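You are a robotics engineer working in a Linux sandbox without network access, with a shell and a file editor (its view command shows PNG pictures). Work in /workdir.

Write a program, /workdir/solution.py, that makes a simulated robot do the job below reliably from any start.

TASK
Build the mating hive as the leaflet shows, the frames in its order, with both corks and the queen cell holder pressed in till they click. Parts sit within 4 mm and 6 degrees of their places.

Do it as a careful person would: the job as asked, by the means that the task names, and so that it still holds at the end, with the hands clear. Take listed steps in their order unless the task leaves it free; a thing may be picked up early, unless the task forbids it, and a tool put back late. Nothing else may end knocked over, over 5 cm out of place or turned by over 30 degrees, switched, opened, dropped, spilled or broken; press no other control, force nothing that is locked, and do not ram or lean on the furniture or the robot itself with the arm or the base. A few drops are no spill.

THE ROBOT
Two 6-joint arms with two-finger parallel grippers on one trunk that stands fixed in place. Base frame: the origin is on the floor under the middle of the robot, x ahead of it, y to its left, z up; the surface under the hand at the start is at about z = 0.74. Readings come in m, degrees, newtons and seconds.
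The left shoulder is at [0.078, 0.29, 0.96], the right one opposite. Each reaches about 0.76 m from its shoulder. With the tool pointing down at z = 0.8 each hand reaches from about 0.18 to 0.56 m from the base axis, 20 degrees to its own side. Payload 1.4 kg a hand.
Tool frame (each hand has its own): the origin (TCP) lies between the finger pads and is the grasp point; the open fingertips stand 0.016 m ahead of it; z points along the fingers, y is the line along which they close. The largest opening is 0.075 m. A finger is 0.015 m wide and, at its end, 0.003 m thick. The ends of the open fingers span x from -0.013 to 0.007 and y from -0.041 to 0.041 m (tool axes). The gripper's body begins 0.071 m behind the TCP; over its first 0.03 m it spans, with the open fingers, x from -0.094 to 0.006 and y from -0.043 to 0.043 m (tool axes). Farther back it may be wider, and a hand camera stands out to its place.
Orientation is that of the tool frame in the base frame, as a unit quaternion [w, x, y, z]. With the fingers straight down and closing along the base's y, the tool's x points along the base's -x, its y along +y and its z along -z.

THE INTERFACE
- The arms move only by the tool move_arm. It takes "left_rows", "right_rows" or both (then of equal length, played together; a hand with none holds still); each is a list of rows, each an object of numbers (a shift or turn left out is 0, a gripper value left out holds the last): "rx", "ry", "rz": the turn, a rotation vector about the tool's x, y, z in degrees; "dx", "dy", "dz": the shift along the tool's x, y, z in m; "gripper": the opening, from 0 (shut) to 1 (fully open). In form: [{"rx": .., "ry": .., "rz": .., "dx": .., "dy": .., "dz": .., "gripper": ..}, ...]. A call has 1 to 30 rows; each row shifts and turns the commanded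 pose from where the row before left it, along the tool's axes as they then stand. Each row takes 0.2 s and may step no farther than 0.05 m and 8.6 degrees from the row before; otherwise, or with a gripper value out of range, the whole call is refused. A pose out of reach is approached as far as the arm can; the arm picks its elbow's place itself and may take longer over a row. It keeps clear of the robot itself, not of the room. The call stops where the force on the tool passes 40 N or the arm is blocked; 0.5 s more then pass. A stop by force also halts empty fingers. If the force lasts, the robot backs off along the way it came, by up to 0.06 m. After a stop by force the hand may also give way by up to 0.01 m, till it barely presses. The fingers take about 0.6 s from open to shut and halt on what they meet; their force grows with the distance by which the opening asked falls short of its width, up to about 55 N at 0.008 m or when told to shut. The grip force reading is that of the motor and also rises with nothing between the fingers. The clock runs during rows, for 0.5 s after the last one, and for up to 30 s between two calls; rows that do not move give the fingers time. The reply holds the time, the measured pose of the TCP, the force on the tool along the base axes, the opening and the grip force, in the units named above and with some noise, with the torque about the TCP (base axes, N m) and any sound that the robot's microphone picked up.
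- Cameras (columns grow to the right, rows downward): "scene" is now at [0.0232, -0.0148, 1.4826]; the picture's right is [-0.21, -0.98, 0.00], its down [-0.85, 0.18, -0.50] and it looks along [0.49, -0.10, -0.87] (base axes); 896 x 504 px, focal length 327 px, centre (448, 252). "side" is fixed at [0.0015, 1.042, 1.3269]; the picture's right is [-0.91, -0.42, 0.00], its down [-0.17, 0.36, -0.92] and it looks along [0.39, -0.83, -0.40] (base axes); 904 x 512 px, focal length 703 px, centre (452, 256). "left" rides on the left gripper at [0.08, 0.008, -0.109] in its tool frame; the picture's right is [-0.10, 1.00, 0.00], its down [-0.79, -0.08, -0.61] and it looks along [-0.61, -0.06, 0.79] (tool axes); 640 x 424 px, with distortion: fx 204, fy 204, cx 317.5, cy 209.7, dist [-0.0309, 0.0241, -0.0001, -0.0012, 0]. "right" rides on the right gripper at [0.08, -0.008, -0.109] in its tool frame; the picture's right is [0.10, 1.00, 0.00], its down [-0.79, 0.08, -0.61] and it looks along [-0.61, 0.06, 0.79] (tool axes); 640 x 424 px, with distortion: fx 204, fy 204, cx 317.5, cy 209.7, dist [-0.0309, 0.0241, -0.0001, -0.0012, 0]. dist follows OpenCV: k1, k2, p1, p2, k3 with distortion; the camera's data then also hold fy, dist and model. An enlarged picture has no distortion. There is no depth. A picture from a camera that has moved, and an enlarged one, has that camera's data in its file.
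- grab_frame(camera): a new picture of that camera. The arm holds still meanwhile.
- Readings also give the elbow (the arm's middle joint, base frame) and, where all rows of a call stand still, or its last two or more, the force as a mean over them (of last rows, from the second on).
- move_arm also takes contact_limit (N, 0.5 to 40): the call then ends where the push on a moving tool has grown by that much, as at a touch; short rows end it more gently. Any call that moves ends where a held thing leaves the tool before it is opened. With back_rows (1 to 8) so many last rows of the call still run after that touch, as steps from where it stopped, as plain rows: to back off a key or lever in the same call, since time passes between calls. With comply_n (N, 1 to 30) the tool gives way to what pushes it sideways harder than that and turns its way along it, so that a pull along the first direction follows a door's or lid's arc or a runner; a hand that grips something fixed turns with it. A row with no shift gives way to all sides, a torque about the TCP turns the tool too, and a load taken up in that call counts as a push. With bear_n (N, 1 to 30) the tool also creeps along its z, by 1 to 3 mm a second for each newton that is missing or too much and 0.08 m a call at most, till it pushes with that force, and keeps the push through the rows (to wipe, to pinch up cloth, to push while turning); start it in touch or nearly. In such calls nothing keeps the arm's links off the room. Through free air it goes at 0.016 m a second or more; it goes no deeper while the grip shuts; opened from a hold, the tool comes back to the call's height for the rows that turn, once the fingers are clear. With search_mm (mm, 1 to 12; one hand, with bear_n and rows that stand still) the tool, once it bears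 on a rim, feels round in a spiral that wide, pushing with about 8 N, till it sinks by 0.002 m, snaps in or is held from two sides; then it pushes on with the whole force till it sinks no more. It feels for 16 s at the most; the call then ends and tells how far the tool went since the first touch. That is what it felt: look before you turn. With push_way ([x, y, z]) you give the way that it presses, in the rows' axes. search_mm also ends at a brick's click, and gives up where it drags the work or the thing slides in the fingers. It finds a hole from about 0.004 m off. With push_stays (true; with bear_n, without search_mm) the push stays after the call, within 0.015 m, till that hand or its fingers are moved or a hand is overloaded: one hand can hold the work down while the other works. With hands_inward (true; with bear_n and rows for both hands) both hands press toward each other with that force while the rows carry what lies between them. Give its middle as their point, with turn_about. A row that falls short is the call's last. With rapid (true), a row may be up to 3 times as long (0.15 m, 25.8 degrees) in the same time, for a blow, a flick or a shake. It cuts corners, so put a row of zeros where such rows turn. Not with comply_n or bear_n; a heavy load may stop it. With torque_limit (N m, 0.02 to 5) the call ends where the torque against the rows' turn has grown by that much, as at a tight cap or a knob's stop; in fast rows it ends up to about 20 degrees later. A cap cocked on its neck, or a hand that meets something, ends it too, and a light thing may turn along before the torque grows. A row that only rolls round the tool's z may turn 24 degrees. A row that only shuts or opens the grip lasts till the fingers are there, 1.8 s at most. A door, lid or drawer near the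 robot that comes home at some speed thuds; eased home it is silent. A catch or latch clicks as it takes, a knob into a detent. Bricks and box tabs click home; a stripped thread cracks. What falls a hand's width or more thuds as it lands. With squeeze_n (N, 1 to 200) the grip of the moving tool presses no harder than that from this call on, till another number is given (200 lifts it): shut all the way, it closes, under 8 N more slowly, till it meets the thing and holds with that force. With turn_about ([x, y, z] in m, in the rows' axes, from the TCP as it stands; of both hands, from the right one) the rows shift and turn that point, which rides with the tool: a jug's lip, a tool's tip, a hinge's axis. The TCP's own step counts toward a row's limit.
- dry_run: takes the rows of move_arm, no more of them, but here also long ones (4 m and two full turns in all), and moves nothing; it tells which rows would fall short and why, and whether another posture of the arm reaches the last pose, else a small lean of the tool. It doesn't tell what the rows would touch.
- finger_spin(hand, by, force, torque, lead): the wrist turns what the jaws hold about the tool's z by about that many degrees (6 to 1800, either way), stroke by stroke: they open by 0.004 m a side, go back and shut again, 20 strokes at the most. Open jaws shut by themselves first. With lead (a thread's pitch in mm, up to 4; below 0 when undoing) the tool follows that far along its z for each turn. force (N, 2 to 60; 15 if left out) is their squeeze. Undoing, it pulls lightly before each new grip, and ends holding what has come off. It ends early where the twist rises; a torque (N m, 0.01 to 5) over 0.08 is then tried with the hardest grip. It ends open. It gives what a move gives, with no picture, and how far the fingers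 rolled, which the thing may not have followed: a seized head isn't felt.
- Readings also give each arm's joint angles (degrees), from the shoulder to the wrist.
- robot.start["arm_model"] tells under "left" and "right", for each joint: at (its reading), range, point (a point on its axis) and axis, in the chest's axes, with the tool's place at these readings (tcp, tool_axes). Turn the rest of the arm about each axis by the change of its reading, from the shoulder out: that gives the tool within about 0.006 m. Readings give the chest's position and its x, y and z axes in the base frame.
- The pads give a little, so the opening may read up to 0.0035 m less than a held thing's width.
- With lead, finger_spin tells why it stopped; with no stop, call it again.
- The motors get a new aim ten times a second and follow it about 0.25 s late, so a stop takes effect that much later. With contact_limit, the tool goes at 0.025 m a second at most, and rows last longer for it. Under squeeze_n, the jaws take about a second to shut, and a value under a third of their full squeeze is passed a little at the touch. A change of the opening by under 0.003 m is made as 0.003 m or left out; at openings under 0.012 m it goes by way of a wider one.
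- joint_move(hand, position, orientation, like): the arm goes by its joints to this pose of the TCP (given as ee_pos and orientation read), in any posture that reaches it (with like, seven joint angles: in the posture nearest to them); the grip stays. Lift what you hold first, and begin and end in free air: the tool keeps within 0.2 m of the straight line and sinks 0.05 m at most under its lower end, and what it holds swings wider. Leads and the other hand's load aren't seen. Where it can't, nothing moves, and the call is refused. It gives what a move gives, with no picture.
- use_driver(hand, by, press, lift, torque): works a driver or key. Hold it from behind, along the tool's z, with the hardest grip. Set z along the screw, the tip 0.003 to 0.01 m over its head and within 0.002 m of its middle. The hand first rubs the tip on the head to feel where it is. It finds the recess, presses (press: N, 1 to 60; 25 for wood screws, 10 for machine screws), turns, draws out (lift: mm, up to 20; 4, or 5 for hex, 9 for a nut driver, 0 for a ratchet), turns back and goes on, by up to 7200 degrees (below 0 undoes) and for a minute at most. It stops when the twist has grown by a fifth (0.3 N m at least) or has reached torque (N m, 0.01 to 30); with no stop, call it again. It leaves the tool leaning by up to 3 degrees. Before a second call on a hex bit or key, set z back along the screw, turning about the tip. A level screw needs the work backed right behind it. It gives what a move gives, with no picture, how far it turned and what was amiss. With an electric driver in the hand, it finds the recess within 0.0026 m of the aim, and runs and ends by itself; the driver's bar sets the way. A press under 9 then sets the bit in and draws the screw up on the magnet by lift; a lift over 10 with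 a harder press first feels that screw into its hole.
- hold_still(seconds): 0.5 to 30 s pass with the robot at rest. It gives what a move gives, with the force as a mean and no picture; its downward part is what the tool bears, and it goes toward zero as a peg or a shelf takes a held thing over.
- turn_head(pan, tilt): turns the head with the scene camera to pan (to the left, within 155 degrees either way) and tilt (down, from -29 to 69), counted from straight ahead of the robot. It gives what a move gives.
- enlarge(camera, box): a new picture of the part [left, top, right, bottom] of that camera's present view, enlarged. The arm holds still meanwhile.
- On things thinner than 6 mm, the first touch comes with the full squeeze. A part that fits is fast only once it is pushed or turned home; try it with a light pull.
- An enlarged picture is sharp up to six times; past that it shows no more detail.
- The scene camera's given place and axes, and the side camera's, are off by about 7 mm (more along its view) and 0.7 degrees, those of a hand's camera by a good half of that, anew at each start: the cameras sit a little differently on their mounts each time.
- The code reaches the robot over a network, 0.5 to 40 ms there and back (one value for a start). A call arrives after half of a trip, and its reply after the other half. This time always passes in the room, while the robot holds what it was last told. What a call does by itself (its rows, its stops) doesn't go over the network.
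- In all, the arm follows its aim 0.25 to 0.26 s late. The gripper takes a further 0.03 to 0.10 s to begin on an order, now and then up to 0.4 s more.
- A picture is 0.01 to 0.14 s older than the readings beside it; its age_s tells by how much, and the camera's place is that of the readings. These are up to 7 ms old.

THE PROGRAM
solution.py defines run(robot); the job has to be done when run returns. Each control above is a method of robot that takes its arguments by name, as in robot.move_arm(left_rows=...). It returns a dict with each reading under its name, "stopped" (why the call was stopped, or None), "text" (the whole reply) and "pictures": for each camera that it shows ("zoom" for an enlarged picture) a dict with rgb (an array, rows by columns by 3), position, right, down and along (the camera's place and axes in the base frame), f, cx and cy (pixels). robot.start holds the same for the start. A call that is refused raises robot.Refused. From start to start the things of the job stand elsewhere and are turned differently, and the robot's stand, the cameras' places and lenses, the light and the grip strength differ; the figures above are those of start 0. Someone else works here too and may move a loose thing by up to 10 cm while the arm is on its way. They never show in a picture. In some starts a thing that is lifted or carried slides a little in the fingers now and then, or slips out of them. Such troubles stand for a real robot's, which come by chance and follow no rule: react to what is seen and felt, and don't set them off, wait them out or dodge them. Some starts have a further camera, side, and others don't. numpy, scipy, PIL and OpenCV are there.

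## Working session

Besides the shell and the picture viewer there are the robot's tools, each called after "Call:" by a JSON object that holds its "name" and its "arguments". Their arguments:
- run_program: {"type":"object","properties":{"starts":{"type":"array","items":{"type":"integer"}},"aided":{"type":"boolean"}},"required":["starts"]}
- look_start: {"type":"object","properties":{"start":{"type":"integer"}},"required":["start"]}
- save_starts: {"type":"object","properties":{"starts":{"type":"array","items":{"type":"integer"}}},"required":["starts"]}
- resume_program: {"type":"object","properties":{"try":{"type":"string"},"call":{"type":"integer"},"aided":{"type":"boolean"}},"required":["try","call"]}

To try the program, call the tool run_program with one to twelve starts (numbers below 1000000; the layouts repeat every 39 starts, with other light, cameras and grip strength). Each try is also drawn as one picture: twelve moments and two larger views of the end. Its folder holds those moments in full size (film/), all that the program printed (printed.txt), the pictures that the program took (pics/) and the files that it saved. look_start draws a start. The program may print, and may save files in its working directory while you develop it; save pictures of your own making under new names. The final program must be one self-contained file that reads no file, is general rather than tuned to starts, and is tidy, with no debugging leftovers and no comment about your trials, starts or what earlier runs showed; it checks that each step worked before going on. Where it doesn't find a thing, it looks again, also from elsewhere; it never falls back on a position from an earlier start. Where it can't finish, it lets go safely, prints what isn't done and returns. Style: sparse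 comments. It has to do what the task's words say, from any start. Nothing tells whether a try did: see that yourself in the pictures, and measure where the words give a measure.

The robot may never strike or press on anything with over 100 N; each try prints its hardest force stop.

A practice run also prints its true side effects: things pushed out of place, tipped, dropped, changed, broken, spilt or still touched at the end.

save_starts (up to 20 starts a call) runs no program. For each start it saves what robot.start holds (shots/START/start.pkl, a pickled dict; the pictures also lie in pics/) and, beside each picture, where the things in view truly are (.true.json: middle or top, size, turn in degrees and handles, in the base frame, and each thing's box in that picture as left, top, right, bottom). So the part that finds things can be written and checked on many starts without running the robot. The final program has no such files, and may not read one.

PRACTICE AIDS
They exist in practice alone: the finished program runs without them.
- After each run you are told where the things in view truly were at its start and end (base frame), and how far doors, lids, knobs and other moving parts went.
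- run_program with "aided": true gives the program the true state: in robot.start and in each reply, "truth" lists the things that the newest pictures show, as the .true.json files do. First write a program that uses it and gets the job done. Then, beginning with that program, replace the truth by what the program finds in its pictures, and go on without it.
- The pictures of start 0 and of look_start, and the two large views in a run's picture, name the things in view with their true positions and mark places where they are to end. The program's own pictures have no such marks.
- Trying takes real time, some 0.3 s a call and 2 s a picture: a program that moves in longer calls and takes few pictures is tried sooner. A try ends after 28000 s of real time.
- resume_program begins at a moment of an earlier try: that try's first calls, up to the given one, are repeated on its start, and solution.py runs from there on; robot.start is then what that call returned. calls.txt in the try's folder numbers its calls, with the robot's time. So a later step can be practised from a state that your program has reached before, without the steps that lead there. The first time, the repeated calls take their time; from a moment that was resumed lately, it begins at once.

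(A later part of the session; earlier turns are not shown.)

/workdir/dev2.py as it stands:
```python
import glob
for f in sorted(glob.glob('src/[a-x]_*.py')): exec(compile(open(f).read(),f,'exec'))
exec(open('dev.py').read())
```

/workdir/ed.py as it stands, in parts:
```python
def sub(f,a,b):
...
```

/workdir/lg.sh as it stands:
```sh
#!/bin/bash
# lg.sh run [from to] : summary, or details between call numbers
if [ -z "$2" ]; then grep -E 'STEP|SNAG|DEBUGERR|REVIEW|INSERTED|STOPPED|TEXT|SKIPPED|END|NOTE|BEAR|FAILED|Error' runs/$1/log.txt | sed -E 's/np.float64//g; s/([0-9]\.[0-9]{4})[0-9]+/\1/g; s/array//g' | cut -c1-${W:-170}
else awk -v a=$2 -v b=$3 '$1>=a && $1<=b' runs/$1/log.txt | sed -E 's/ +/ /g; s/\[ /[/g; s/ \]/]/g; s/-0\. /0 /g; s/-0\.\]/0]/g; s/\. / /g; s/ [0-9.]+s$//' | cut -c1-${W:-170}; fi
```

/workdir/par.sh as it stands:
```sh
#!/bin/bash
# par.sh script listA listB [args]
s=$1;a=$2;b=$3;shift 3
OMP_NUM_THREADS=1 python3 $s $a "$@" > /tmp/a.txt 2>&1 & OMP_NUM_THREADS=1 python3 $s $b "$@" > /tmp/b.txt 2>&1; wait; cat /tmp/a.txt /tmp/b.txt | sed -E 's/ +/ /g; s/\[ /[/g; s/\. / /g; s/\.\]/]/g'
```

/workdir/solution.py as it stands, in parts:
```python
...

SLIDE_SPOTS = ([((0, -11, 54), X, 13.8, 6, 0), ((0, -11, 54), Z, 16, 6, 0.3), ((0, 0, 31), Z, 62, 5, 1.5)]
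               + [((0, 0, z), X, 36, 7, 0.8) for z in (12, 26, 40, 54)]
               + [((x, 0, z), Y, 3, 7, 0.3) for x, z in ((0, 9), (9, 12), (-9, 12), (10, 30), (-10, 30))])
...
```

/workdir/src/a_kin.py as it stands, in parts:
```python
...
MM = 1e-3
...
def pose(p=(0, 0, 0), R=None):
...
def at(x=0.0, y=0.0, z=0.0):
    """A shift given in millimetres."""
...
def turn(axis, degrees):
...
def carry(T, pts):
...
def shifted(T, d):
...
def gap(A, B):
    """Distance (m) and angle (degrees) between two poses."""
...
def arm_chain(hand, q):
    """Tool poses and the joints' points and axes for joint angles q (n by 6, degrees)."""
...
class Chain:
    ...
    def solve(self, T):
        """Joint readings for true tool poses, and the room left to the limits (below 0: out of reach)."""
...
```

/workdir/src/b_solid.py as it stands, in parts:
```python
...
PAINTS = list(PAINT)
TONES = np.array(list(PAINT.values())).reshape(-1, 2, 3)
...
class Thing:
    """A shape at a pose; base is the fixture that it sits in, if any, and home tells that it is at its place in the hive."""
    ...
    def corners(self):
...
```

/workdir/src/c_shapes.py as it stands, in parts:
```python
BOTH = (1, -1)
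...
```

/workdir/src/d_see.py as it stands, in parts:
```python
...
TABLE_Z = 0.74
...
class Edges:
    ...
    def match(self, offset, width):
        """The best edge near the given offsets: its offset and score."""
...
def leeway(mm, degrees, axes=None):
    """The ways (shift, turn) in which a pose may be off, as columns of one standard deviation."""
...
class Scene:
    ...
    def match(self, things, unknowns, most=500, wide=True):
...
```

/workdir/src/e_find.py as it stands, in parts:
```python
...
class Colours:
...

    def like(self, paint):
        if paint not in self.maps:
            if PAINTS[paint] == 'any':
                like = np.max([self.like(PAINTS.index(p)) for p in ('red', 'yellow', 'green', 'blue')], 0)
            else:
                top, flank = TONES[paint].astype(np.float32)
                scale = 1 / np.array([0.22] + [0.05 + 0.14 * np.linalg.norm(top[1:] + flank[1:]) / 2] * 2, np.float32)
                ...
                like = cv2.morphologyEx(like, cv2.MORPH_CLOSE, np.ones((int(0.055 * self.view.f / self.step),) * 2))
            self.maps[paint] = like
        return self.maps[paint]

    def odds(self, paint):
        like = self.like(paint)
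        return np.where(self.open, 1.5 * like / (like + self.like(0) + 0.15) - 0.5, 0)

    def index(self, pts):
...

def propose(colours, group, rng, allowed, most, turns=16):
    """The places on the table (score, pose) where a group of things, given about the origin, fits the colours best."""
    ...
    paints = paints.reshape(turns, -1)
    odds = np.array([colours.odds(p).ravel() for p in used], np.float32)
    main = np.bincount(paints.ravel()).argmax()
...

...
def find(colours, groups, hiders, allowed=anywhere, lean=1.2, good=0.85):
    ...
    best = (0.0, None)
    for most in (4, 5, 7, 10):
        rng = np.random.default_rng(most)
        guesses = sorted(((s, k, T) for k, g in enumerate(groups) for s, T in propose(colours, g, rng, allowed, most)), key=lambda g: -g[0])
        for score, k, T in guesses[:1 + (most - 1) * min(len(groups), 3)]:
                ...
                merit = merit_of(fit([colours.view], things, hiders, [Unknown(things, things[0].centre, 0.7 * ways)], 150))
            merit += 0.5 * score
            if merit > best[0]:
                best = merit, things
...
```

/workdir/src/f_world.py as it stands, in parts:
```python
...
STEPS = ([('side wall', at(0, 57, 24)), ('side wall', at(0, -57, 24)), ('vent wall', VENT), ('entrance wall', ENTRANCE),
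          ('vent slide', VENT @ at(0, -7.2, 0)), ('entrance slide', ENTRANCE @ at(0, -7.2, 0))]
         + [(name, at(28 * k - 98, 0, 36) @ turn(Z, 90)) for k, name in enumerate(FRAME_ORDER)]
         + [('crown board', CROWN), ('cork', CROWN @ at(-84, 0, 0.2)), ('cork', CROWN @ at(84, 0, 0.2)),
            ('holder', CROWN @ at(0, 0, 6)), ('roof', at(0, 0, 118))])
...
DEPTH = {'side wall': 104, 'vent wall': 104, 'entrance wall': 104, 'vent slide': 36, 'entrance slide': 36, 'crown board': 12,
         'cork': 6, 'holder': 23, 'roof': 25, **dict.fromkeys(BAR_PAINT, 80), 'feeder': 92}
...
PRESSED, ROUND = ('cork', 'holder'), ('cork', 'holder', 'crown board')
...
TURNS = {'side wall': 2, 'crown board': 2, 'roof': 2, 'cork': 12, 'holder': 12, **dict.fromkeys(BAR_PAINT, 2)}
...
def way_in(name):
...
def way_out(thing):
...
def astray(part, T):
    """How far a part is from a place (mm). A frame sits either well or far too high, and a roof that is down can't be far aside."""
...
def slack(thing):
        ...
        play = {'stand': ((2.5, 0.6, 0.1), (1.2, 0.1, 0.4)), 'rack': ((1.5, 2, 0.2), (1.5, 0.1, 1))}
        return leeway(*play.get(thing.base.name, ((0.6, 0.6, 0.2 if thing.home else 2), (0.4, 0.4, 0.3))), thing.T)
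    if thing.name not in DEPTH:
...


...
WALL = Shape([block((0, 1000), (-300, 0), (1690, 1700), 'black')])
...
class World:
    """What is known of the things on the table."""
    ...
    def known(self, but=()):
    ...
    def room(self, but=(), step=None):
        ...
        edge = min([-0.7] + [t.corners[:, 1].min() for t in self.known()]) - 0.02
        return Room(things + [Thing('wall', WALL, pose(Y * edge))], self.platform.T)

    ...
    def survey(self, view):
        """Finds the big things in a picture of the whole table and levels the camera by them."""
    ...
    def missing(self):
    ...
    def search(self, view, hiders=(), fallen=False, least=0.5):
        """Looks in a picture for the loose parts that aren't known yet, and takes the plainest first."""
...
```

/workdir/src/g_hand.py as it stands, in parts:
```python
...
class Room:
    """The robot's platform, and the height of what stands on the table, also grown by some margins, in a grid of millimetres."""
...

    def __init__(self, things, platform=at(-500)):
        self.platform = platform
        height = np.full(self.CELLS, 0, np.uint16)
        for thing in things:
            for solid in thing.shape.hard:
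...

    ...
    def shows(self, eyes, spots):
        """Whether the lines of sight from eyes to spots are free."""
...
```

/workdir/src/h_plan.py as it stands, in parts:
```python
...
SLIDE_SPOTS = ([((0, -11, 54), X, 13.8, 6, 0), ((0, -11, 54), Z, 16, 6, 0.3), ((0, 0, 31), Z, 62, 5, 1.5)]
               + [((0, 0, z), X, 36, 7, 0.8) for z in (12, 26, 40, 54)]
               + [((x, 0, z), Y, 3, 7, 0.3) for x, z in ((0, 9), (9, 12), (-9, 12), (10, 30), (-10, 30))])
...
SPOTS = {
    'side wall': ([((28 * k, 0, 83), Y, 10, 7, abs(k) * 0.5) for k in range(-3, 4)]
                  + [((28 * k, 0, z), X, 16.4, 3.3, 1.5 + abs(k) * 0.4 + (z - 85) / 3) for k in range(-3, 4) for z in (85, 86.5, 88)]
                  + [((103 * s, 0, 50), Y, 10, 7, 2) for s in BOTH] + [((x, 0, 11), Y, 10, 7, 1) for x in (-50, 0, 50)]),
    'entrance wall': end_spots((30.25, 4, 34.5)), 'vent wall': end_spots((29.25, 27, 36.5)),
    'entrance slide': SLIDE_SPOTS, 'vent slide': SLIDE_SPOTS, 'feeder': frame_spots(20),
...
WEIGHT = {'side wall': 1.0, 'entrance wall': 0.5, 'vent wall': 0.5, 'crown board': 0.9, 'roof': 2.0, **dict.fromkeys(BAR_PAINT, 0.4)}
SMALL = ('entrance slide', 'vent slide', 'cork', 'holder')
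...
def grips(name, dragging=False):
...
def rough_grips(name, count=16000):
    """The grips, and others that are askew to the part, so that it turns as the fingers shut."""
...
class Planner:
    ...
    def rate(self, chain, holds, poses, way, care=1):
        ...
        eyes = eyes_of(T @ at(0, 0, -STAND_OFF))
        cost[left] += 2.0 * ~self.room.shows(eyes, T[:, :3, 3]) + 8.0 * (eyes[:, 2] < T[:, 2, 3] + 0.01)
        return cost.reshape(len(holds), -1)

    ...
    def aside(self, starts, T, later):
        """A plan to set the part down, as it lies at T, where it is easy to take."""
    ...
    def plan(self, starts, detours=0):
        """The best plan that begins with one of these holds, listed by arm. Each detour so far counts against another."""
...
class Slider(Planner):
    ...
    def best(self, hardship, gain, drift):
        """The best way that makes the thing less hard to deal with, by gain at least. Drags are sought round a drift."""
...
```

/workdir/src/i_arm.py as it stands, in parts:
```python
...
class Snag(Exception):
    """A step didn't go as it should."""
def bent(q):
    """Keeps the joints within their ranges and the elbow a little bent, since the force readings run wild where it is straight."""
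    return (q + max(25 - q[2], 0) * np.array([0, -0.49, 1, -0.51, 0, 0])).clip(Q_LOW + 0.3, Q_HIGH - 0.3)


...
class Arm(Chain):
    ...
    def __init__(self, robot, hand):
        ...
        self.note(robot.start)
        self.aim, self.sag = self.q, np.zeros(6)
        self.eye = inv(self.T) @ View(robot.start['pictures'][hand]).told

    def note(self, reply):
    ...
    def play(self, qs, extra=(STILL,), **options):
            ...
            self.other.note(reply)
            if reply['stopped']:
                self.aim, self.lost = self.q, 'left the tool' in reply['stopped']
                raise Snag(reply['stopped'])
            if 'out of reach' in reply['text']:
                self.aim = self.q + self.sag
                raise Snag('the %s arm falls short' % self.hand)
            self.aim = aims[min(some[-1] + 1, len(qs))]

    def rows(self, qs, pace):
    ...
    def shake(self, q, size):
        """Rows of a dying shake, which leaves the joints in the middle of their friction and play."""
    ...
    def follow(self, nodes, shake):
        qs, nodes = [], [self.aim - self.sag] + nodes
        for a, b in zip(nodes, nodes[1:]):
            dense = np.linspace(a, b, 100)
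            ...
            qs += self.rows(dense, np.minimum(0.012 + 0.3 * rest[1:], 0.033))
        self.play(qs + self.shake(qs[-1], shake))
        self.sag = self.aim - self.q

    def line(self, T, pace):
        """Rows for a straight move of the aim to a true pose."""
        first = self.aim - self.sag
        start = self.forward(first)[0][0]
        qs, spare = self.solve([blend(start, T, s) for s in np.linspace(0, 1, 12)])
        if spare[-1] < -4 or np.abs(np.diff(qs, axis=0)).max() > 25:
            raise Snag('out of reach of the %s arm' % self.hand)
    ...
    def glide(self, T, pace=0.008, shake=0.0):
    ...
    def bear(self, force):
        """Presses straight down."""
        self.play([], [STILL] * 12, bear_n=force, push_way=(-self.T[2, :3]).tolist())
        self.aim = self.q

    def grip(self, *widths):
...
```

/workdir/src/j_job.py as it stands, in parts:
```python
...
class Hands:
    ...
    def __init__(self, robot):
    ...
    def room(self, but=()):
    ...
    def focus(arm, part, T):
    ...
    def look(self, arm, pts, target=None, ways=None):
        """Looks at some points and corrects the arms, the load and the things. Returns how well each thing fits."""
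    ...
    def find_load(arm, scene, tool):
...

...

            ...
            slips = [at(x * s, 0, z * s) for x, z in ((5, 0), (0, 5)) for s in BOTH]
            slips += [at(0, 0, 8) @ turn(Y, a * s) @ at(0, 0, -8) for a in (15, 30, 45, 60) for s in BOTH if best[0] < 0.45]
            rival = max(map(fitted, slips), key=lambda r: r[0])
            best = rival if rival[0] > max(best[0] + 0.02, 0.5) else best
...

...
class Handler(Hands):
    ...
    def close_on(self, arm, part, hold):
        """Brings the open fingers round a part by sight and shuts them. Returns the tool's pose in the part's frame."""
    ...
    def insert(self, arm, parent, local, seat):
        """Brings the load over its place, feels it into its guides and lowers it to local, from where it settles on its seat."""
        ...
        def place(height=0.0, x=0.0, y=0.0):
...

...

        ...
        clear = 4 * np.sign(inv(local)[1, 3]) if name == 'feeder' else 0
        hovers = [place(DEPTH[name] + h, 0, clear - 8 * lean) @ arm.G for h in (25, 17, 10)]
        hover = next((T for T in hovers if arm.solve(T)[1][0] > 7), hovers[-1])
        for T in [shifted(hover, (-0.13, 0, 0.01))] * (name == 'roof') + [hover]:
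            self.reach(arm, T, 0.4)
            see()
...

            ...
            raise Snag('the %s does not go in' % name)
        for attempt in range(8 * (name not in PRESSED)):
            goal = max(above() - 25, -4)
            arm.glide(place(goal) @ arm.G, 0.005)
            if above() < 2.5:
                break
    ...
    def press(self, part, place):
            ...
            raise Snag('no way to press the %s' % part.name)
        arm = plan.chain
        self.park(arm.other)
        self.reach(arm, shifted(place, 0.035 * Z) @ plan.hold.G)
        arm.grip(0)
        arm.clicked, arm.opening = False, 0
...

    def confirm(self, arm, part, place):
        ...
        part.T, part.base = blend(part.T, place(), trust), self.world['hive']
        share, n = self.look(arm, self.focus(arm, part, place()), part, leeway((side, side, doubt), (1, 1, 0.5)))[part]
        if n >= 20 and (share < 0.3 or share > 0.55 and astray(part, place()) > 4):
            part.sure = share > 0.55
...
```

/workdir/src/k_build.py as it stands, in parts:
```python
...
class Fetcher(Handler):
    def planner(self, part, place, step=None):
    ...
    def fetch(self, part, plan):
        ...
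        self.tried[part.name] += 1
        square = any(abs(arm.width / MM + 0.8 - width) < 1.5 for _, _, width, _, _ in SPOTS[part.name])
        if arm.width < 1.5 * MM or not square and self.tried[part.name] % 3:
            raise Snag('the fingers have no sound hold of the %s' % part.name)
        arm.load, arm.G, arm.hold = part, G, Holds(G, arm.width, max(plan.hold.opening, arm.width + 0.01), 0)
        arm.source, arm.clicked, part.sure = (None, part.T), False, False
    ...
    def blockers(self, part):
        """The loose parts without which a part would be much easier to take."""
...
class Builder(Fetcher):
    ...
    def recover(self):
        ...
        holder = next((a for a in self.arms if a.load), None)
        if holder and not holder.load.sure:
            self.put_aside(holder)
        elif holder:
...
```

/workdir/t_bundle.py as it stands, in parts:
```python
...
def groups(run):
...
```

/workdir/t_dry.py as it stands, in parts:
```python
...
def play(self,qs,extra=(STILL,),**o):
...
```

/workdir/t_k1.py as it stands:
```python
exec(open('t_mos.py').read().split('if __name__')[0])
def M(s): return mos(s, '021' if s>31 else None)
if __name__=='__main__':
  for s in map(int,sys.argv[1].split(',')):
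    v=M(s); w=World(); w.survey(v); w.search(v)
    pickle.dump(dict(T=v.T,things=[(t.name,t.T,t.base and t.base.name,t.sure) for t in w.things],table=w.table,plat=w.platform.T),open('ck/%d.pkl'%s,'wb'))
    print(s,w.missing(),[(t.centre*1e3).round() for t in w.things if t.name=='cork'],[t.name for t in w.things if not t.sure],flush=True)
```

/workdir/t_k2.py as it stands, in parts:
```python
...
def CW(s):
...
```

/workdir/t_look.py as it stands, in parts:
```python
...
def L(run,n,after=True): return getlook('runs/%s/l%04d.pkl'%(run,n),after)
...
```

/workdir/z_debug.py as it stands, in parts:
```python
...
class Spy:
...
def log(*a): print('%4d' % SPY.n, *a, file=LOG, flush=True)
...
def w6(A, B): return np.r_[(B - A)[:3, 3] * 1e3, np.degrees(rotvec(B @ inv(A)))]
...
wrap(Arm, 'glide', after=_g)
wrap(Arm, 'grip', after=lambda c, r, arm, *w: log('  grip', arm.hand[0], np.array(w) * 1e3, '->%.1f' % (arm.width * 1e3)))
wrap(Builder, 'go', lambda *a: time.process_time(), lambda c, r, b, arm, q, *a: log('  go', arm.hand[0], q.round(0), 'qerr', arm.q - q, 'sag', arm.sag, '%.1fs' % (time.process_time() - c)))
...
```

View /tmp/m.jpg

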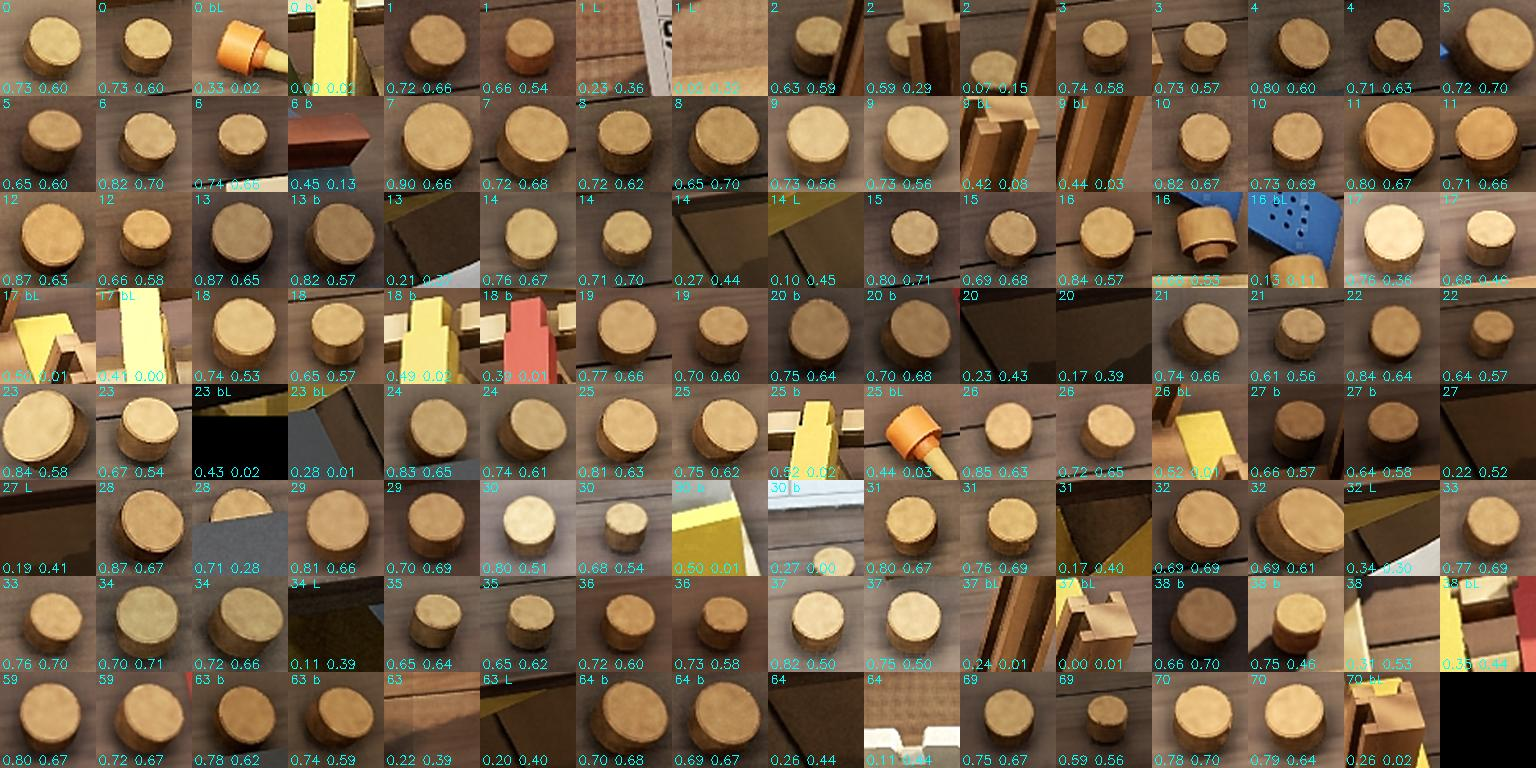

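```bash
cd /workdir; cat ed.py; cat > /tmp/e1.py <<'E'
exec(open('ed.py').read())
# light
sub('e', """    def like(self, paint):
        if paint not in self.maps:
            if PAINTS[paint] == 'any':
                like = np.max([self.like(PAINTS.index(p)) for p in ('red', 'yellow', 'green', 'blue')], 0)
            else:
                top, flank = TONES[paint].astype(np.float32)""", """    def like(self, paint, sun=0):
        if (paint, sun) not in self.maps:
            if PAINTS[paint] == 'any':
                like = np.max([self.like(PAINTS.index(p), sun) for p in ('red', 'yellow', 'green', 'blue')], 0)
            else:
                top, flank = (TONES[paint] + sun * X).astype(np.float32)""")
sub('e', """            self.maps[paint] = like
        return self.maps[paint]

    def odds(self, paint):
        like = self.like(paint)
        return np.where(self.open, 1.5 * like / (like + self.like(0) + 0.15) - 0.5, 0)""", """            self.maps[paint, sun] = like
        return self.maps[paint, sun]

    def odds(self, paint, sun=0):
        like = self.like(paint, sun)
        return np.where(self.open, 1.5 * like / (like + self.like(0, sun) + 0.15) - 0.5, 0)""")
sub('e', "def propose(colours, group, rng, allowed, most, turns=16):", "def propose(colours, group, rng, allowed, most, sun, turns=16):")
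sub('e', "odds = np.array([colours.odds(p).ravel() for p in used], np.float32)", "odds = np.array([colours.odds(p, sun).ravel() for p in used], np.float32)")
sub('e', "    for most in (4, 5, 7, 10):\n", "    for most, sun in ((4, 0), (5, 0.5), (7, 0), (10, 0)):\n")
sub('e', "guesses = sorted(((s, k, T) for k, g in enumerate(groups) for s, T in propose(colours, g, rng, allowed, most)), key=lambda g: -g[0])",
         "guesses = sorted(((s, k, T) for k, g in enumerate(groups) for s, T in propose(colours, g, rng, allowed, most, sun)), key=lambda g: -g[0])")
sub('e', "            merit += 0.5 * score\n", "\n            # A patch of sun on the table has the colour of cork.\n            merit += 0.5 * score - 0.13 * (things[0].name == 'cork')\n")
# brinks
sub('g', """    def __init__(self, things, platform=at(-500)):
        self.platform = platform
        height = np.full(self.CELLS, 0, np.uint16)
""", """    def __init__(self, things, platform=at(-500), brinks=()):
        self.platform = platform
        height = np.zeros(self.CELLS, np.int16)
        for a, b in map(self.cell, brinks):
            height[:a, max(b - 60, 0):b + 60] = -300
""")
sub('f', """        return Room(things + [Thing('wall', WALL, pose(Y * edge))], self.platform.T)""", """
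        # Where a part hangs down, the table has ended.
        brinks = [max(low, key=lambda p: p[0]) for t in self.known() if t.sure and len(low := t.corners[t.corners[:, 2] < TABLE_Z - 0.009])]
        return Room(things + [Thing('wall', WALL, pose(Y * edge))], self.platform.T, brinks)""")
# roof
sub('f', """        return leeway(*play.get(thing.base.name, ((0.6, 0.6, 0.2 if thing.home else 2), (0.4, 0.4, 0.3))), thing.T)""",
"""        loose = ((2, 2, 3), (2.5, 1, 0.5)) if thing.name == 'roof' else ((0.6, 0.6, 2), (0.4, 0.4, 0.3))
        return leeway(*play.get(thing.base.name, ((0.6, 0.6, 0.2), (0.4, 0.4, 0.3)) if thing.home else loose), thing.T)""")
sub('j', """        share, n = self.look(arm, self.focus(arm, part, place()), part, leeway((side, side, doubt), (1, 1, 0.5)))[part]
        if n >= 20 and (share < 0.3 or share > 0.55 and astray(part, place()) > 4):""", """        lean, least = (2.5, 0.72) if part.name == 'roof' else (1, 0.3)
        share, n = self.look(arm, self.focus(arm, part, place()), part, leeway((side, side, doubt), (lean, lean, 0.5)))[part]
        if n >= 20 and (share < least or share > 0.55 and astray(part, place()) > 4):""")
sub('j', """            arm.glide(place(goal) @ arm.G, 0.005)
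""", """            arm.glide(place(goal, 0, snug) @ arm.G, 0.005)
""")
sub('j', """        for attempt in range(8 * (name not in PRESSED)):
""", """
        # A roof that is set on one eave first draws that eave up to the posts, so that the other one clears them.
        snug = 3 * np.sign(local[2, 1].round(2))
        for attempt in range(8 * (name not in PRESSED)):
""")
# swings
sub('j', """            slips += [at(0, 0, 8) @ turn(Y, a * s) @ at(0, 0, -8) for a in (15, 30, 45, 60) for s in BOTH if best[0] < 0.45]
""", """            swung = best[0] < 0.45 and (part.name in WEIGHT or arm.source[0] and arm.source[0].name == 'hive')
            slips += [at(0, 0, 8) @ turn(Y, a * s) @ at(0, 0, -8) for a in (15, 30, 45, 60) for s in BOTH if swung]
""")
sub('k', """        if holder and not holder.load.sure:
""", """        if holder and holder.load.name in SMALL:
            self.tried['held', holder.load] += 1
            holder.load.sure &= self.tried['held', holder.load] % 4 > 0
        if holder and not holder.load.sure:
""")
E
python3 /tmp/e1.py; python3 --version; cat > t_gap.py <<'E'
exec(open('dev2.py').read())
import re
A={'pre':[], 'post':[]}
for f in glob.glob('runs/021_start*/log.txt')+glob.glob('runs/019_start*/log.txt'):
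    bad={'l':False,'r':False}; last='l'
    for ln in open(f):
        m=re.match(r'\s*\d+\s+(go|glide|grip|look) ([lr])',ln)
        if m: last=m.group(2)
        if 'STOPPED' in ln or 'BEAR' in ln or 'short' in ln: bad[last]=True
        m=re.match(r'\s*\d+\s+go ([lr]) \[(.*?)\] qerr \[(.*?)\] sag \[(.*?)\]',ln)
        if m:
            q,e,s=[np.array(x.split(),float) for x in m.groups()[1:]]; q=q+e
            d,a=gap(*arm_chain('left' if m.group(1)=='l' else 'right',np.array([q+s,q]))[0])
            A['post' if bad[m.group(1)] else 'pre'].append((d*1e3,a,np.abs(s).max(),np.abs(e).max()))
for k,a in A.items(): print(k,len(a)); print(np.percentile(a,[50,90,99,99.9,100],axis=0).T)
E
python3 t_gap.py
```

```text
def sub(f,a,b):
    f=f if '.' in f else next(x for x in __import__('glob').glob('src/%s_*.py'%f))
    s=open(f).read(); assert s.count(a)==1,(f,s.count(a),a); open(f,'w').write(s.replace(a,b))
def between(f,a,b,new):
    f=f if '.' in f else next(x for x in __import__('glob').glob('src/%s_*.py'%f))
    s=open(f).read(); i=s.index(a); j=s.index(b,i+1) if b else len(s); open(f,'w').write(s[:i]+new+s[j:])
Python 3.13.15
pre 2689
[[ 2.52  4.93  8.05 10.92 26.41]
 [ 0.43  0.74  1.09  1.54  5.04]
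 [ 0.6   1.4   2.6   4.22  6.5 ]
 [ 0.7   1.5   3.    4.88 15.1 ]]
post 759
[[16.48 22.4  45.51 78.22 80.43]
 [ 1.06  2.29  7.78  9.49 13.3 ]
 [ 3.    5.62 18.3  39.03 41.  ]
 [ 1.    4.9  17.34 32.17 32.4 ]]
```

```bash
cd /workdir; grep -n 'Q_LOW' src/a_kin.py | head; sed -n '/^def arm_solve/,/^class Chain/p' src/a_kin.py; W=170 ./lg.sh 021_start34 | grep -n -E 'STOP|short|STEP' | head -14
```

```text
90:Q_LOW = np.array([-148.0, -88, 2, -88, 2, -118])
182:        return q, np.min([np.minimum(q - Q_LOW, Q_HIGH - q).min(1), spare + 2, stretch], 0)
def arm_solve(hand, T):
    """Joint angles for tool poses T (n by 4 by 4), and the reach that is left (mm)."""
    T = np.asarray(T).reshape(-1, 4, 4)
    m = SIDE[hand]
    w = T[:, :3, 3] - T[:, :3, :3] @ WRIST - arm_base(hand)
    az = np.arctan2(w[:, 1], w[:, 0])
    e = np.stack([np.cos(az), np.sin(az), 0 * az], 1)
    s = np.stack([-np.sin(az), np.cos(az), 0 * az], 1)
    z = T[:, :3, 2]
    swing = np.arcsin(np.clip(np.sum(z * s, 1), -1, 1))
    total = np.arctan2(np.sum(z * e, 1), z[:, 2]) % (2 * np.pi)
    link = e * np.sin(total)[:, None] + Z * np.cos(total)[:, None]
    r = np.hypot(w[:, 0], w[:, 1]) - 0.02 - LINK * np.sin(total)
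    h = w[:, 2] - LINK * np.cos(total)
    span = np.hypot(r, h)
    bend = np.arccos(np.clip((span ** 2 - UPPER ** 2 - FORE ** 2) / (2 * UPPER * FORE), -1, 1))
    q2 = np.arctan2(r, h) - np.arctan2(FORE * np.sin(bend), UPPER + FORE * np.cos(bend))
    y0 = s * np.cos(swing)[:, None] - link * np.sin(swing)[:, None]
    x = T[:, :3, 0]
    roll = np.arctan2(np.sum(x * y0, 1), np.sum(x * np.cross(y0, z), 1))
    q = np.degrees(np.stack([-m * az, q2, bend + BEND, total - q2 - bend - BEND, m * swing + np.pi / 2, -m * roll], 1))
    return q, (UPPER + FORE - span) / MM


class Chain:
35: 166 STEP 0 side wall real 783s clock 438
37: 199 STEP 1 side wall real 893s clock 519
40: 249 STEP 2 vent wall real 1049s clock 632
43: 306 STEP 3 entrance wall real 1243s clock 763
46: 362 STEP 4 vent slide real 1407s clock 890
49: 405 STEP 5 entrance slide real 1549s clock 985
54: 477 TEXT right hand out of reach, approached as far as the arm can: row 1 (row 1: the arm can't take that pose from this posture; short by 0.0 m and 4.0 degrees)
55: 477 SNAG the right arm falls short ['advance', 'insert', 'let_go', 'grip', 'play']
65: 569 TEXT right hand out of reach, approached as far as the arm can: row 24 (row 24: joint 4 at its end (1 is at the shoulder); short by 0.021 m and 4.0 degrees)
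66: 569 SNAG the right arm falls short ['sight', 'reach', 'go', 'follow', 'play']
```

```bash
cd /workdir; sed -n 168,184p src/a_kin.py; W=170 ./lg.sh 021_start34 452 480
```

```text
        return self.error[12:15] + self.error[15:]

    def forward(self, q):
        """True tool poses and joint points for joint readings."""
        T, points, _ = arm_chain(self.hand, q + self.offset)
        T[:, :3, 3] += self.shift
        return T, points + self.shift

    def solve(self, T):
        """Joint readings for true tool poses, and the room left to the limits (below 0: out of reach)."""
        q, spare = arm_solve(self.hand, pose(-self.shift) @ np.asarray(T))
        q = q - self.offset
        bend = np.radians(q[:, 2]) - BEND
        stretch = np.sign(bend) * (1 - np.cos(bend / 2)) * (UPPER + FORE) / MM
        return q, np.min([np.minimum(q - Q_LOW, Q_HIGH - q).min(1), spare + 2, stretch], 0)

    def effect(self, q):
 452 grip r [15.8 10.8 0 0.] ->13.0
 453 glide l err [0 0 0 0 0 0.] F [-4.3 0.1 -0.7]
 454 grip l [5 17.] ->17.4
 455 glide l err [-0.2 -1.9 -0.8 -0.6 0.2 -0.2] F [-5.6 -0.7 -0.9]
 457 go l [-110 0 65 85 90 0.] qerr [-0.1 0.5 -1.2 1.2 -0.7 -0.3] sag [0.1 -0.2 1.5 -1 -0.1 -0.2]
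 458 look r f516 arm[0 0.1 0.1 0 0 0] m0.86 | held 0.75/229 [0.4 0 0.1 0 0 -0.1]
 461 go r [-21 72 14 90 92 73.] qerr [-0.3 -7.3 15.1 -11.9 -0.2 -0.6] sag [0.1 2.3 -4.2 6.5 0.1 0]
 462 look r f513 arm[0 2.5 0 0.2 -0.6 0.4] m0.73 | entrance wall 0.82/179 [0.2 0.9 0.3 0.3 0.1 0.2] | held 0.92/142 [0 0 -0.2 0 -1.2 0.1] BAD side wall 0.16/156
 463 glide r err [10.4 -3.7 -3 -1.1 -2.8 -0.2] F [2.3 -1.2 -1.4]
 464 look r f516 arm[0.6 -0.2 -0.7 -0.1 0 0] m0.69 | entrance wall 0.79/173 [0 0 0 -0.1 0 0] | held 0.85/113 [0.1 0 -0.2 0 -0.5 0] BAD side wall 0.18/208
 465 glide r err [14.6 -6.1 -2.9 -1.4 -3.7 0.] F [3.5 -1.8 -3.]
 466 look r f513 arm[-0.4 0.9 -0.4 0.1 0.1 0.1] m0.68 | entrance wall 0.79/172 [0.1 -0.1 0 -0.1 0 0] | held 0.87/115 [0 0 -0.1 0 -0.1 0] BAD side wall 0.19/208
 467 glide r err [17.9 -5.9 2.3 -1.7 -4.8 0.2] F [-8.2 2.7 -3.5]
 468 look r f513 arm[-0.1 -0.3 0.6 -0.1 -0.1 0] m0.68 | entrance wall 0.79/173 [0 0 0 0 0 0.] | held 0.85/126 [0 0 0.1 0 0.1 0.] BAD side wall 0.19/191
 470 look r f516 arm[1.4 -2.5 -0.9 -0.3 0.1 -0.2] m0.75 | entrance wall 0.62/168 [-0.4 0.4 0.1 0.1 -0.2 -0.3] | held 0.80/92 [0.1 0 -0.1 0.1 -0.2 -0.1]
 471 glide r err [-27.9 -1.6 3.4 -0.3 7.3 -0.2] F [-6.5 -1.4 -0.5]
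 472 look r f516 arm[1.7 -2.6 2.4 0 -0.2 0] m0.80 | entrance wall 0.84/173 [-0.6 0 0.1 -0.2 -0.2 0.1] | held 0.76/13 [0 0 0 -0.1 0 0.1]
 474 glide r err [-29.4 -0.9 5.2 -0.2 7.7 -0.4] F [-0.6 -3.8 2.9]
 475 look r f513 arm[0.5 -0.8 0.5 -0.1 0 0.] m0.67 | entrance wall 0.86/175 [-0.9 2.7 0.5 -0.2 0.1 -0.4] | held 0.00/0 [-2 0 -1.6 0 -0.5 0] BAD hive 0.19/97 side wall 0.2
 476 glide r err [-17.4 0.8 4.6 0.3 4.6 -0.1] F [-7.4 0.6 -0.6]
 477 TEXT right hand out of reach, approached as far as the arm can: row 1 (row 1: the arm can't take that pose from this posture; short by 0.0 m and 4.0 degrees)
 477 SNAG the right arm falls short ['advance', 'insert', 'let_go', 'grip', 'play']
 477 RECOVER
 478 grip r [25.8] ->25.9
 479 glide r err [3.3 2.6 -3.1 -2 -5 0.2] F [6.3 -1.5 0.9]
 480 go r [-110 0 65 85 90 0.] qerr [-11.3 -6.7 23.1 -14.2 -12.1 -6.3] sag [11.3 8.8 -27.1 16.9 12.2 6.2]
```

```bash
cd /workdir; cat > /tmp/e2.py <<'E'
exec(open('ed.py').read())
sub('i', "max(25 - q[2], 0)", "max(26.5 - q[2], 0)")
sub('i', "        self.aim, self.sag = self.q, np.zeros(6)\n", "        self.aim, self.sag, self.adrift = self.q, np.zeros(6), False\n")
sub('i', """            if reply['stopped']:
                self.aim, self.lost = self.q, 'left the tool' in reply['stopped']
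                raise Snag(reply['stopped'])
            if 'out of reach' in reply['text']:
                self.aim = self.q + self.sag
                raise Snag('the %s arm falls short' % self.hand)
            self.aim = aims[min(some[-1] + 1, len(qs))]
""", """            if reply['stopped'] or 'out of reach' in reply['text']:
                self.aim, self.adrift, self.lost = self.q, True, 'left the tool' in (reply['stopped'] or '')
                raise Snag(reply['stopped'] or 'the %s arm falls short' % self.hand)
            self.aim = aims[min(some[-1] + 1, len(qs))]

    def take_aim(self):
        \"\"\"Rows are steps from the last aim, which is not known for sure after a stop. This sets it anew.\"\"\"
        aim = bent(self.q + self.sag.clip(-1.2, 1.2))
        T = arm_chain(self.hand, aim)[0][0]
        with contextlib.suppress(self.robot.Refused):
            self.note(self.robot.joint_move(hand=self.hand, position=T[:3, 3].tolist(), like=np.insert(aim, 2, 0).tolist(),
                                            orientation=np.roll(Rotation.from_matrix(T[:3, :3]).as_quat(), 1).tolist()))
            self.aim, self.sag, self.adrift = aim, aim - self.q, False
""")
sub('i', """        qs, nodes = [], [self.aim - self.sag] + nodes
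""", """        if self.adrift:
            self.take_aim()
        qs, nodes = [], [self.aim - self.sag] + nodes
""")
sub('i', """        self.play(qs + self.shake(qs[-1], shake))
        self.sag = self.aim - self.q

    def line""", """        self.play(qs + self.shake(qs[-1], shake))
        self.sag = self.aim - self.q
        shift, angle = gap(*arm_chain(self.hand, np.array([self.aim, self.q]))[0])
        self.adrift = shift > 0.015 or angle > 2.5
        if shift > 0.035 or angle > 6:
            self.take_aim()
            raise Snag('the %s arm lags behind' % self.hand)

    def line""")
sub('i', """push_way=(-self.T[2, :3]).tolist())
        self.aim = self.q
""", """push_way=(-self.T[2, :3]).tolist())
        self.aim, self.adrift = self.q, True
""")
sub('j', """        hovers = [place(DEPTH[name] + h, 0, clear - 8 * lean) @ arm.G for h in (25, 17, 10)]
        hover = next((T for T in hovers if arm.solve(T)[1][0] > 7), hovers[-1])
        for T in [shifted(hover, (-0.13, 0, 0.01))] * (name == 'roof') + [hover]:
""", """        hovers = [place(DEPTH[name] + h, 0, clear - 8 * lean) @ arm.G for h in (25, 17, 10)] + [shifted(place(), way_in(name)[-1]) @ arm.G]
        spare = arm.solve(hovers)[1].clip(max=7)
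        if spare.max() < 2:
            raise Snag('the place of the %s is out of reach' % name)
        hover = hovers[spare.argmax()]
        for T in [shifted(hover, (-0.13, 0, 0.01))] * (name == 'roof') + [hover]:
""")
sub('k', """        square = any(abs(arm.width / MM + 0.8 - width) < 1.5 for _, _, width, _, _ in SPOTS[part.name])
        if arm.width < 1.5 * MM or not square and self.tried[part.name] % 3:
            raise Snag('the fingers have no sound hold of the %s' % part.name)
""", """        width = arm.width
        if not square():
            arm.glide(shifted(arm.T, 0.007 * Z), shake=0.3)
        if arm.width < 1.5 * MM or not square() and width - arm.width > MM:
            raise Snag('the fingers have no sound hold of the %s' % part.name)
""")
sub('k', """        arm = plan.chain
        G = self.close_on(arm, part, plan.hold)
        self.tried[part.name] += 1
""", """        def square():
            return any(abs(arm.width / MM + 0.8 - spot[2]) < 1.5 for spot in SPOTS[part.name])

        arm = plan.chain
        G = self.close_on(arm, part, plan.hold)
""")
sub('h', "        cost[left] += 2.0 * ~self.room.shows(eyes, T[:, :3, 3])", "        cost[left] += (2.0 + 2 * (self.name in SMALL)) * ~self.room.shows(eyes, T[:, :3, 3])")
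E
python3 /tmp/e2.py; grep -n 'def arm_chain' -A8 src/a_kin.py; grep -h "no sound hold" runs/01[6-9]*/log.txt runs/02*/log.txt | wc -l; grep -B2 -h "no sound hold" runs/01[6-9]*/log.txt runs/02*/log.txt | grep -E 'grip|SNAG' | cut -c1-90 | sed -E 's/ +/ /g' | paste - - | cut -c1-110 | head -30
```

```text
98:def arm_chain(hand, q):
99-    """Tool poses and the joints' points and axes for joint angles q (n by 6, degrees)."""
100-    a = np.radians(np.atleast_2d(q))
101-    m = SIDE[hand]
102-    az = -m * a[:, 0]
103-    e = np.stack([np.cos(az), np.sin(az), 0 * az], 1)
104-    s = np.stack([-np.sin(az), np.cos(az), 0 * az], 1)
105-
106-    def lean(t):
10
 41 grip r [31.3 23.6 18.6 0. 0. ] ->24.7	 41 SNAG the fingers have no sound hold of the holder ['prepare', 's
 67 grip r [31.3 23.6 18.6 0. 0. ] ->24.4	 67 SNAG the fingers have no sound hold of the holder ['prepare', 's
 133 grip r [38. 33. 0. 0.] ->4.9	 133 SNAG the fingers have no sound hold of the entrance slide ['prepare', '
 203 grip l [43.6 38. 33. 0. 0. ] ->19.8	 203 SNAG the fingers have no sound hold of the entrance slide ['prep
 43 grip r [51.4 43.4 38. 33. 0. 0. ] ->21.7	 43 SNAG the fingers have no sound hold of the entrance slide ['s
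 48 grip r [38. 33. 0. 0.] ->30.1	 48 SNAG the fingers have no sound hold of the vent slide ['sort_out', '<gen
 69 grip r [38. 33. 0. 0.] ->33.6	 69 SNAG the fingers have no sound hold of the vent slide ['sort_out', '<gen
 72 grip r [38. 33. 0. 0.] ->19.1	 72 SNAG the fingers have no sound hold of the entrance slide ['sort_out', '
 60 grip l [38. 33. 0. 0.] ->30.8	 60 SNAG the fingers have no sound hold of the entrance slide ['sort_out', '
 123 grip r [47.8 38. 33. 0. 0. ] ->0.0	 123 SNAG the fingers have no sound hold of the entrance slide ['sort_
```

```bash
cd /workdir; cat > t_e.py <<'E'
exec(open('t_look.py').read())
b,arm,v,d=L('021_start37',504)
w=b.world;p=w['entrance slide']
for a in b.arms: a.mishaps=collections.defaultdict(list)
place=w['hive'].T@dict(STEPS)['entrance slide']
pl=b.planner(p,place); t0=time.time()
picks=pl.picks(p.T,way_out(p)); print({a.hand:(len(h),h.cost[:5]) for a,h in picks.items()})
for a,h in picks.items():
    for k in range(min(6,len(h))):
        T=p.T@h.G[k]; print(a.hand,carry(h.G[k],[0,0,.008])*1e3,h.width[k],T[:3,2],'tip',carry(T,[0,0,.016])*1e3)
P=pl.plan(picks); print(P.kind,P.cost,P.chain.hand,carry(P.hold.G,[0,0,.008])*1e3,time.time()-t0)
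E
python3 t_e.py; cat > t_c4.py <<'E'
exec(open("t_k2.py").read().rsplit("if __name__",1)[0])
for s in map(int,sys.argv[1].split(',')):
    old,_=CW(s); v=M(s); t0=time.time(); w=World(); w.survey(v); t1=time.time(); w.search(v)
    new=[(t.name,(t.centre*1e3).round(),t.T[2,:3].round(1),bool(t.sure)) for t in w.things if t.name not in ('leaflet',) and not any(o.name==t.name and np.linalg.norm(o.centre-t.centre)<0.005 and (gap(o.T,t.T)[1]<12 or t.name in TURNS or t.name=='rack') and o.sure==t.sure for o in old.things)]
    print(s,'%.0f+%.0fs'%(t1-t0,time.time()-t1),w.missing(),old.missing(),new,flush=True)
E
time ./par.sh t_c4.py $(seq -s, 0 21) $(seq -s, 22 38),59,63,64,69,70 | grep -v '\[\] \[\] \[\]'
```

```text
{'left': (0, array([], dtype=float64)), 'right': (0, array([], dtype=float64))}
2 5+14s [] [] [('cork', array([622., -8., 750]), array([0., 0., 1]), False)]
5 5+13s [] ['feeder'] [('feeder', array([243., -41., 780]), array([-0., 0., 1]), True)]
6 7+19s [] [] [('roof', array([615., -563., 776]), array([-0., 0., 1]), True), ('crown board', array([404., -559., 754]), array([0., -0., 1]), True)]
9 7+8s [] [] [('roof', array([714., -577., 776]), array([0., 0., 1]), True)]
10 7+7s [] [] [('roof', array([528., -595., 776]), array([0., -0., 1]), True)]
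11 5+9s [] ['feeder'] [('feeder', array([195., 213., 780]), array([-0., -0., 1]), True)]
12 7+12s [] ['feeder'] [('feeder', array([577., 245., 780]), array([0., 0., 1]), True)]
17 5+14s [] ['feeder'] [('feeder', array([402., 322., 780]), array([0., -0., 1]), True)]
18 7+10s ['holder'] [] [('roof', array([500., -494., 776]), array([0., -0., 1]), True), ('crown board', array([313., -463., 754]), array([-0., -0., 1]), True)]
19 5+7s [] ['feeder'] [('feeder', array([192., -72., 780]), array([-0., 0., 1]), True)]
20 5+16s ['holder'] ['holder'] []
21 6+13s [] [] [('holder', array([182., 19., 752]), array([1., -0., -0]), False)]
24 6+11s ['holder'] ['holder'] []
27 7+10s [] ['cork'] [('cork', array([586., -119., 750]), array([-0., -0., 1]), True), ('cork', array([584., -259., 751]), array([0., -0., 1]), True)]
28 5+22s ['holder'] ['holder'] [('entrance slide', array([294., -196., 750]), array([0 , 0.8, 0.5]), True)]
29 6+10s [] [] [('vent slide', array([306., -228., 745]), array([-0 , 0.9, 0.4]), True)]
38 10+22s [] [] [('cork', array([551., -182., 751]), array([0., 0., 1]), True)]
59 6+12s ['holder'] ['holder'] []
63 7+10s ['holder'] ['holder'] []
64 6+7s [] [] [('entrance slide', array([323., -276., 751]), array([-0 , 1 , 0.3]), True)]
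69 7+32s [] [] [('vent slide', array([407., -154., 765]), array([1 , -0.2, -0.2]), False)]Traceback (most recent call last):
  File "/workdir/t_e.py", line 11, in <module>
    P=pl.plan(picks); print(P.kind,P.cost,P.chain.hand,carry(P.hold.G,[0,0,.008])*1e3,time.time()-t0)
                                          ^^^^^^^^^^^^
AttributeError: 'NoneType' object has no attribute 'hand'

real	7m57.399s
user	13m30.026s
sys	0m52.023s
```

```bash
cd /workdir; cat > t_e.py <<'E'
exec(open('t_look.py').read())
b,arm,v,d=L('021_start37',504)
w=b.world;p=w['entrance slide']
for a in b.arms: a.mishaps=collections.defaultdict(list)
place=w['hive'].T@dict(STEPS)['entrance slide']
base=list(SLIDE_SPOTS)
for extra in ([],[((0,0,58),X,36,7,1.2)],[((0,0,60),X,36,7,1.2)]):
  SPOTS['entrance slide']=base+extra; grips.cache_clear(); rough_grips.cache_clear()
  pl=b.planner(p,place); print(extra, pl.room.height.min())
  for every in (None,rough_grips(p.name)):
    picks=pl.picks(p.T,way_out(p),every); print({a.hand:(len(h),h.cost[:5]) for a,h in picks.items()})
    for a,h in picks.items():
      for k in range(min(3,len(h))):
        T=p.T@h.G[k]; print('   ',a.hand,carry(h.G[k],[0,0,.008])*1e3,h.width[k],'z',T[:3,2],'x',T[:3,0],'tip',carry(T,[0,0,.016])*1e3)
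E
python3 t_e.py
```

```text
[] -300
{'left': (0, array([], dtype=float64)), 'right': (0, array([], dtype=float64))}
{'left': (0, array([], dtype=float64)), 'right': (5, array([6.8 , 7.71, 7.9 , 8.25, 9.5 ]))}
    right [-0.97  1.83 36.05] 0.062 z [ 0.29 -0.15 -0.95] x [-0.06 -0.99  0.14] tip [ 272.05 -407.8   736.81]
    right [ 0.2   5.05 39.24] 0.036000000000000004 z [-0.07  0.19 -0.98] x [-0.85  0.5   0.16] tip [ 266.21 -406.47  739.85]
    right [ 3.08  3.45 34.68] 0.062 z [ 0.1   0.26 -0.96] x [-0.61  0.78  0.15] tip [ 272.3  -408.41  738.35]
[((0, 0, 58), array([1., 0., 0.]), 36, 7, 1.2)] -300
{'left': (0, array([], dtype=float64)), 'right': (2, array([2.95, 4.25]))}
    right [ 0.    3.86 56.96] 0.036000000000000004 z [-0.28 -0.04 -0.96] x [-0.96 -0.08  0.28] tip [ 246.83 -409.57  739.23]
    right [ 0.    5.31 56.58] 0.036000000000000004 z [-0.28 -0.04 -0.96] x [-0.96 -0.08  0.28] tip [ 247.25 -409.52  740.67]
{'left': (0, array([], dtype=float64)), 'right': (10, array([2.95, 4.25, 5.51, 6.8 , 7.08]))}
    right [ 0.    3.86 56.96] 0.036000000000000004 z [-0.28 -0.04 -0.96] x [-0.96 -0.08  0.28] tip [ 246.83 -409.57  739.23]
    right [ 0.    5.31 56.58] 0.036000000000000004 z [-0.28 -0.04 -0.96] x [-0.96 -0.08  0.28] tip [ 247.25 -409.52  740.67]
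    right [ 1.29  4.8  52.4 ] 0.036000000000000004 z [-0.06 -0.3  -0.95] x [-0.85 -0.49  0.21] tip [ 253.25 -412.56  740.14]
[((0, 0, 60), array([1., 0., 0.]), 36, 7, 1.2)] -300
{'left': (0, array([], dtype=float64)), 'right': (2, array([2.95, 4.25]))}
    right [ 0.    3.86 58.96] 0.036000000000000004 z [-0.28 -0.04 -0.96] x [-0.96 -0.08  0.28] tip [ 244.84 -409.74  739.27]
    right [ 0.    5.31 58.58] 0.036000000000000004 z [-0.28 -0.04 -0.96] x [-0.96 -0.08  0.28] tip [ 245.26 -409.68  740.71]
{'left': (0, array([], dtype=float64)), 'right': (11, array([2.95, 4.25, 4.8 , 5.51, 6.8 ]))}
    right [ 0.    3.86 58.96] 0.036000000000000004 z [-0.28 -0.04 -0.96] x [-0.96 -0.08  0.28] tip [ 244.84 -409.74  739.27]
    right [ 0.    5.31 58.58] 0.036000000000000004 z [-0.28 -0.04 -0.96] x [-0.96 -0.08  0.28] tip [ 245.26 -409.68  740.71]
    right [ 0.71  3.91 59.74] 0.036000000000000004 z [-0.1   0.2  -0.97] x [-0.99 -0.06  0.09] tip [ 245.53 -408.62  739.23]
```

```bash
cd /workdir; python3 - <<'E'
exec(open('ed.py').read())
sub('h', "(0, 0, 31), Z, 62, 5, 1.5)]\n", "(0, 0, 31), Z, 62, 5, 1.5), ((0, 0, 58), X, 36, 7, 1.3)]\n")
E
cat > t_e.py <<'E'
exec(open('t_look.py').read())
b,arm,v,d=L('021_start37',504)
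w=b.world;p=w['entrance slide']
for a in b.arms: a.mishaps=collections.defaultdict(list)
place=w['hive'].T@dict(STEPS)['entrance slide']
pl=b.planner(p,place); t0=time.time()
picks=pl.picks(p.T,way_out(p))
P=pl.plan(picks); print(P.kind,P.cost,P.chain.hand,carry(P.hold.G,[0,0,.008])*1e3,time.time()-t0)
E
python3 t_e.py; python3 - <<'E'
exec(open('/workdir/ed.py').read())
sub('/workdir/z_debug.py', "wrap(Arm, 'grip',", "wrap(Arm, 'take_aim', lambda arm: (arm.T, arm.sag), lambda c, r, arm: log('  take_aim', arm.hand[0], 'moved', w6(c[0], arm.T), 'sag', c[1], '->', arm.sag))\nwrap(Arm, 'grip',")
E
python3 build.py cap=4400; python3 -m pyflakes solution.py 2>/dev/null | head; python3 -c "import ast;ast.parse(open('solution.py').read())"
```

```text
Traceback (most recent call last):
  File "/workdir/t_e.py", line 8, in <module>
    P=pl.plan(picks); print(P.kind,P.cost,P.chain.hand,carry(P.hold.G,[0,0,.008])*1e3,time.time()-t0)
                                          ^^^^^^^^^^^^
AttributeError: 'NoneType' object has no attribute 'hand'
```

```bash
cd /workdir; cat > t_e.py <<'E'
exec(open('t_look.py').read())
b,arm,v,d=L('021_start37',504)
w=b.world;p=w['entrance slide']
for a in b.arms: a.mishaps=collections.defaultdict(list)
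place=w['hive'].T@dict(STEPS)['entrance slide']
pl=b.planner(p,place); t0=time.time()
for k in range(3):
  picks=pl.picks(p.T,[0.03*Z],rough_grips(p.name))
  P=pl.aside(picks,p.T,b.planner(p,place,None)); print(P.kind,P.cost,P.chain.hand,carry(P.hold.G,[0,0,.008])*1e3,P.hold.width,P.S,time.time()-t0)
print(b.blockers(p))
E
python3 t_e.py
```

```text
set down 2.422159273476476 right [ 0.    3.86 56.96] 0.036000000000000004 [[ 0.95 -0.02  0.32  0.27]
 [ 0.32  0.02 -0.95 -0.18]
 [ 0.01  1.    0.02  0.76]
 [ 0.    0.    0.    1.  ]] 7.334405422210693
set down 2.309653977358696 right [ 0.    3.86 56.96] 0.036000000000000004 [[-0.91  0.02 -0.42  0.31]
 [-0.42 -0.01  0.91 -0.21]
 [ 0.01  1.    0.02  0.76]
 [ 0.    0.    0.    1.  ]] 12.054086446762085
set down 2.3559542941768745 right [ 0.    3.86 56.96] 0.036000000000000004 [[ 0.98 -0.02  0.19  0.27]
 [ 0.19  0.02 -0.98 -0.18]
 [ 0.01  1.    0.02  0.76]
 [ 0.    0.    0.    1.  ]] 17.077974796295166
[]
```

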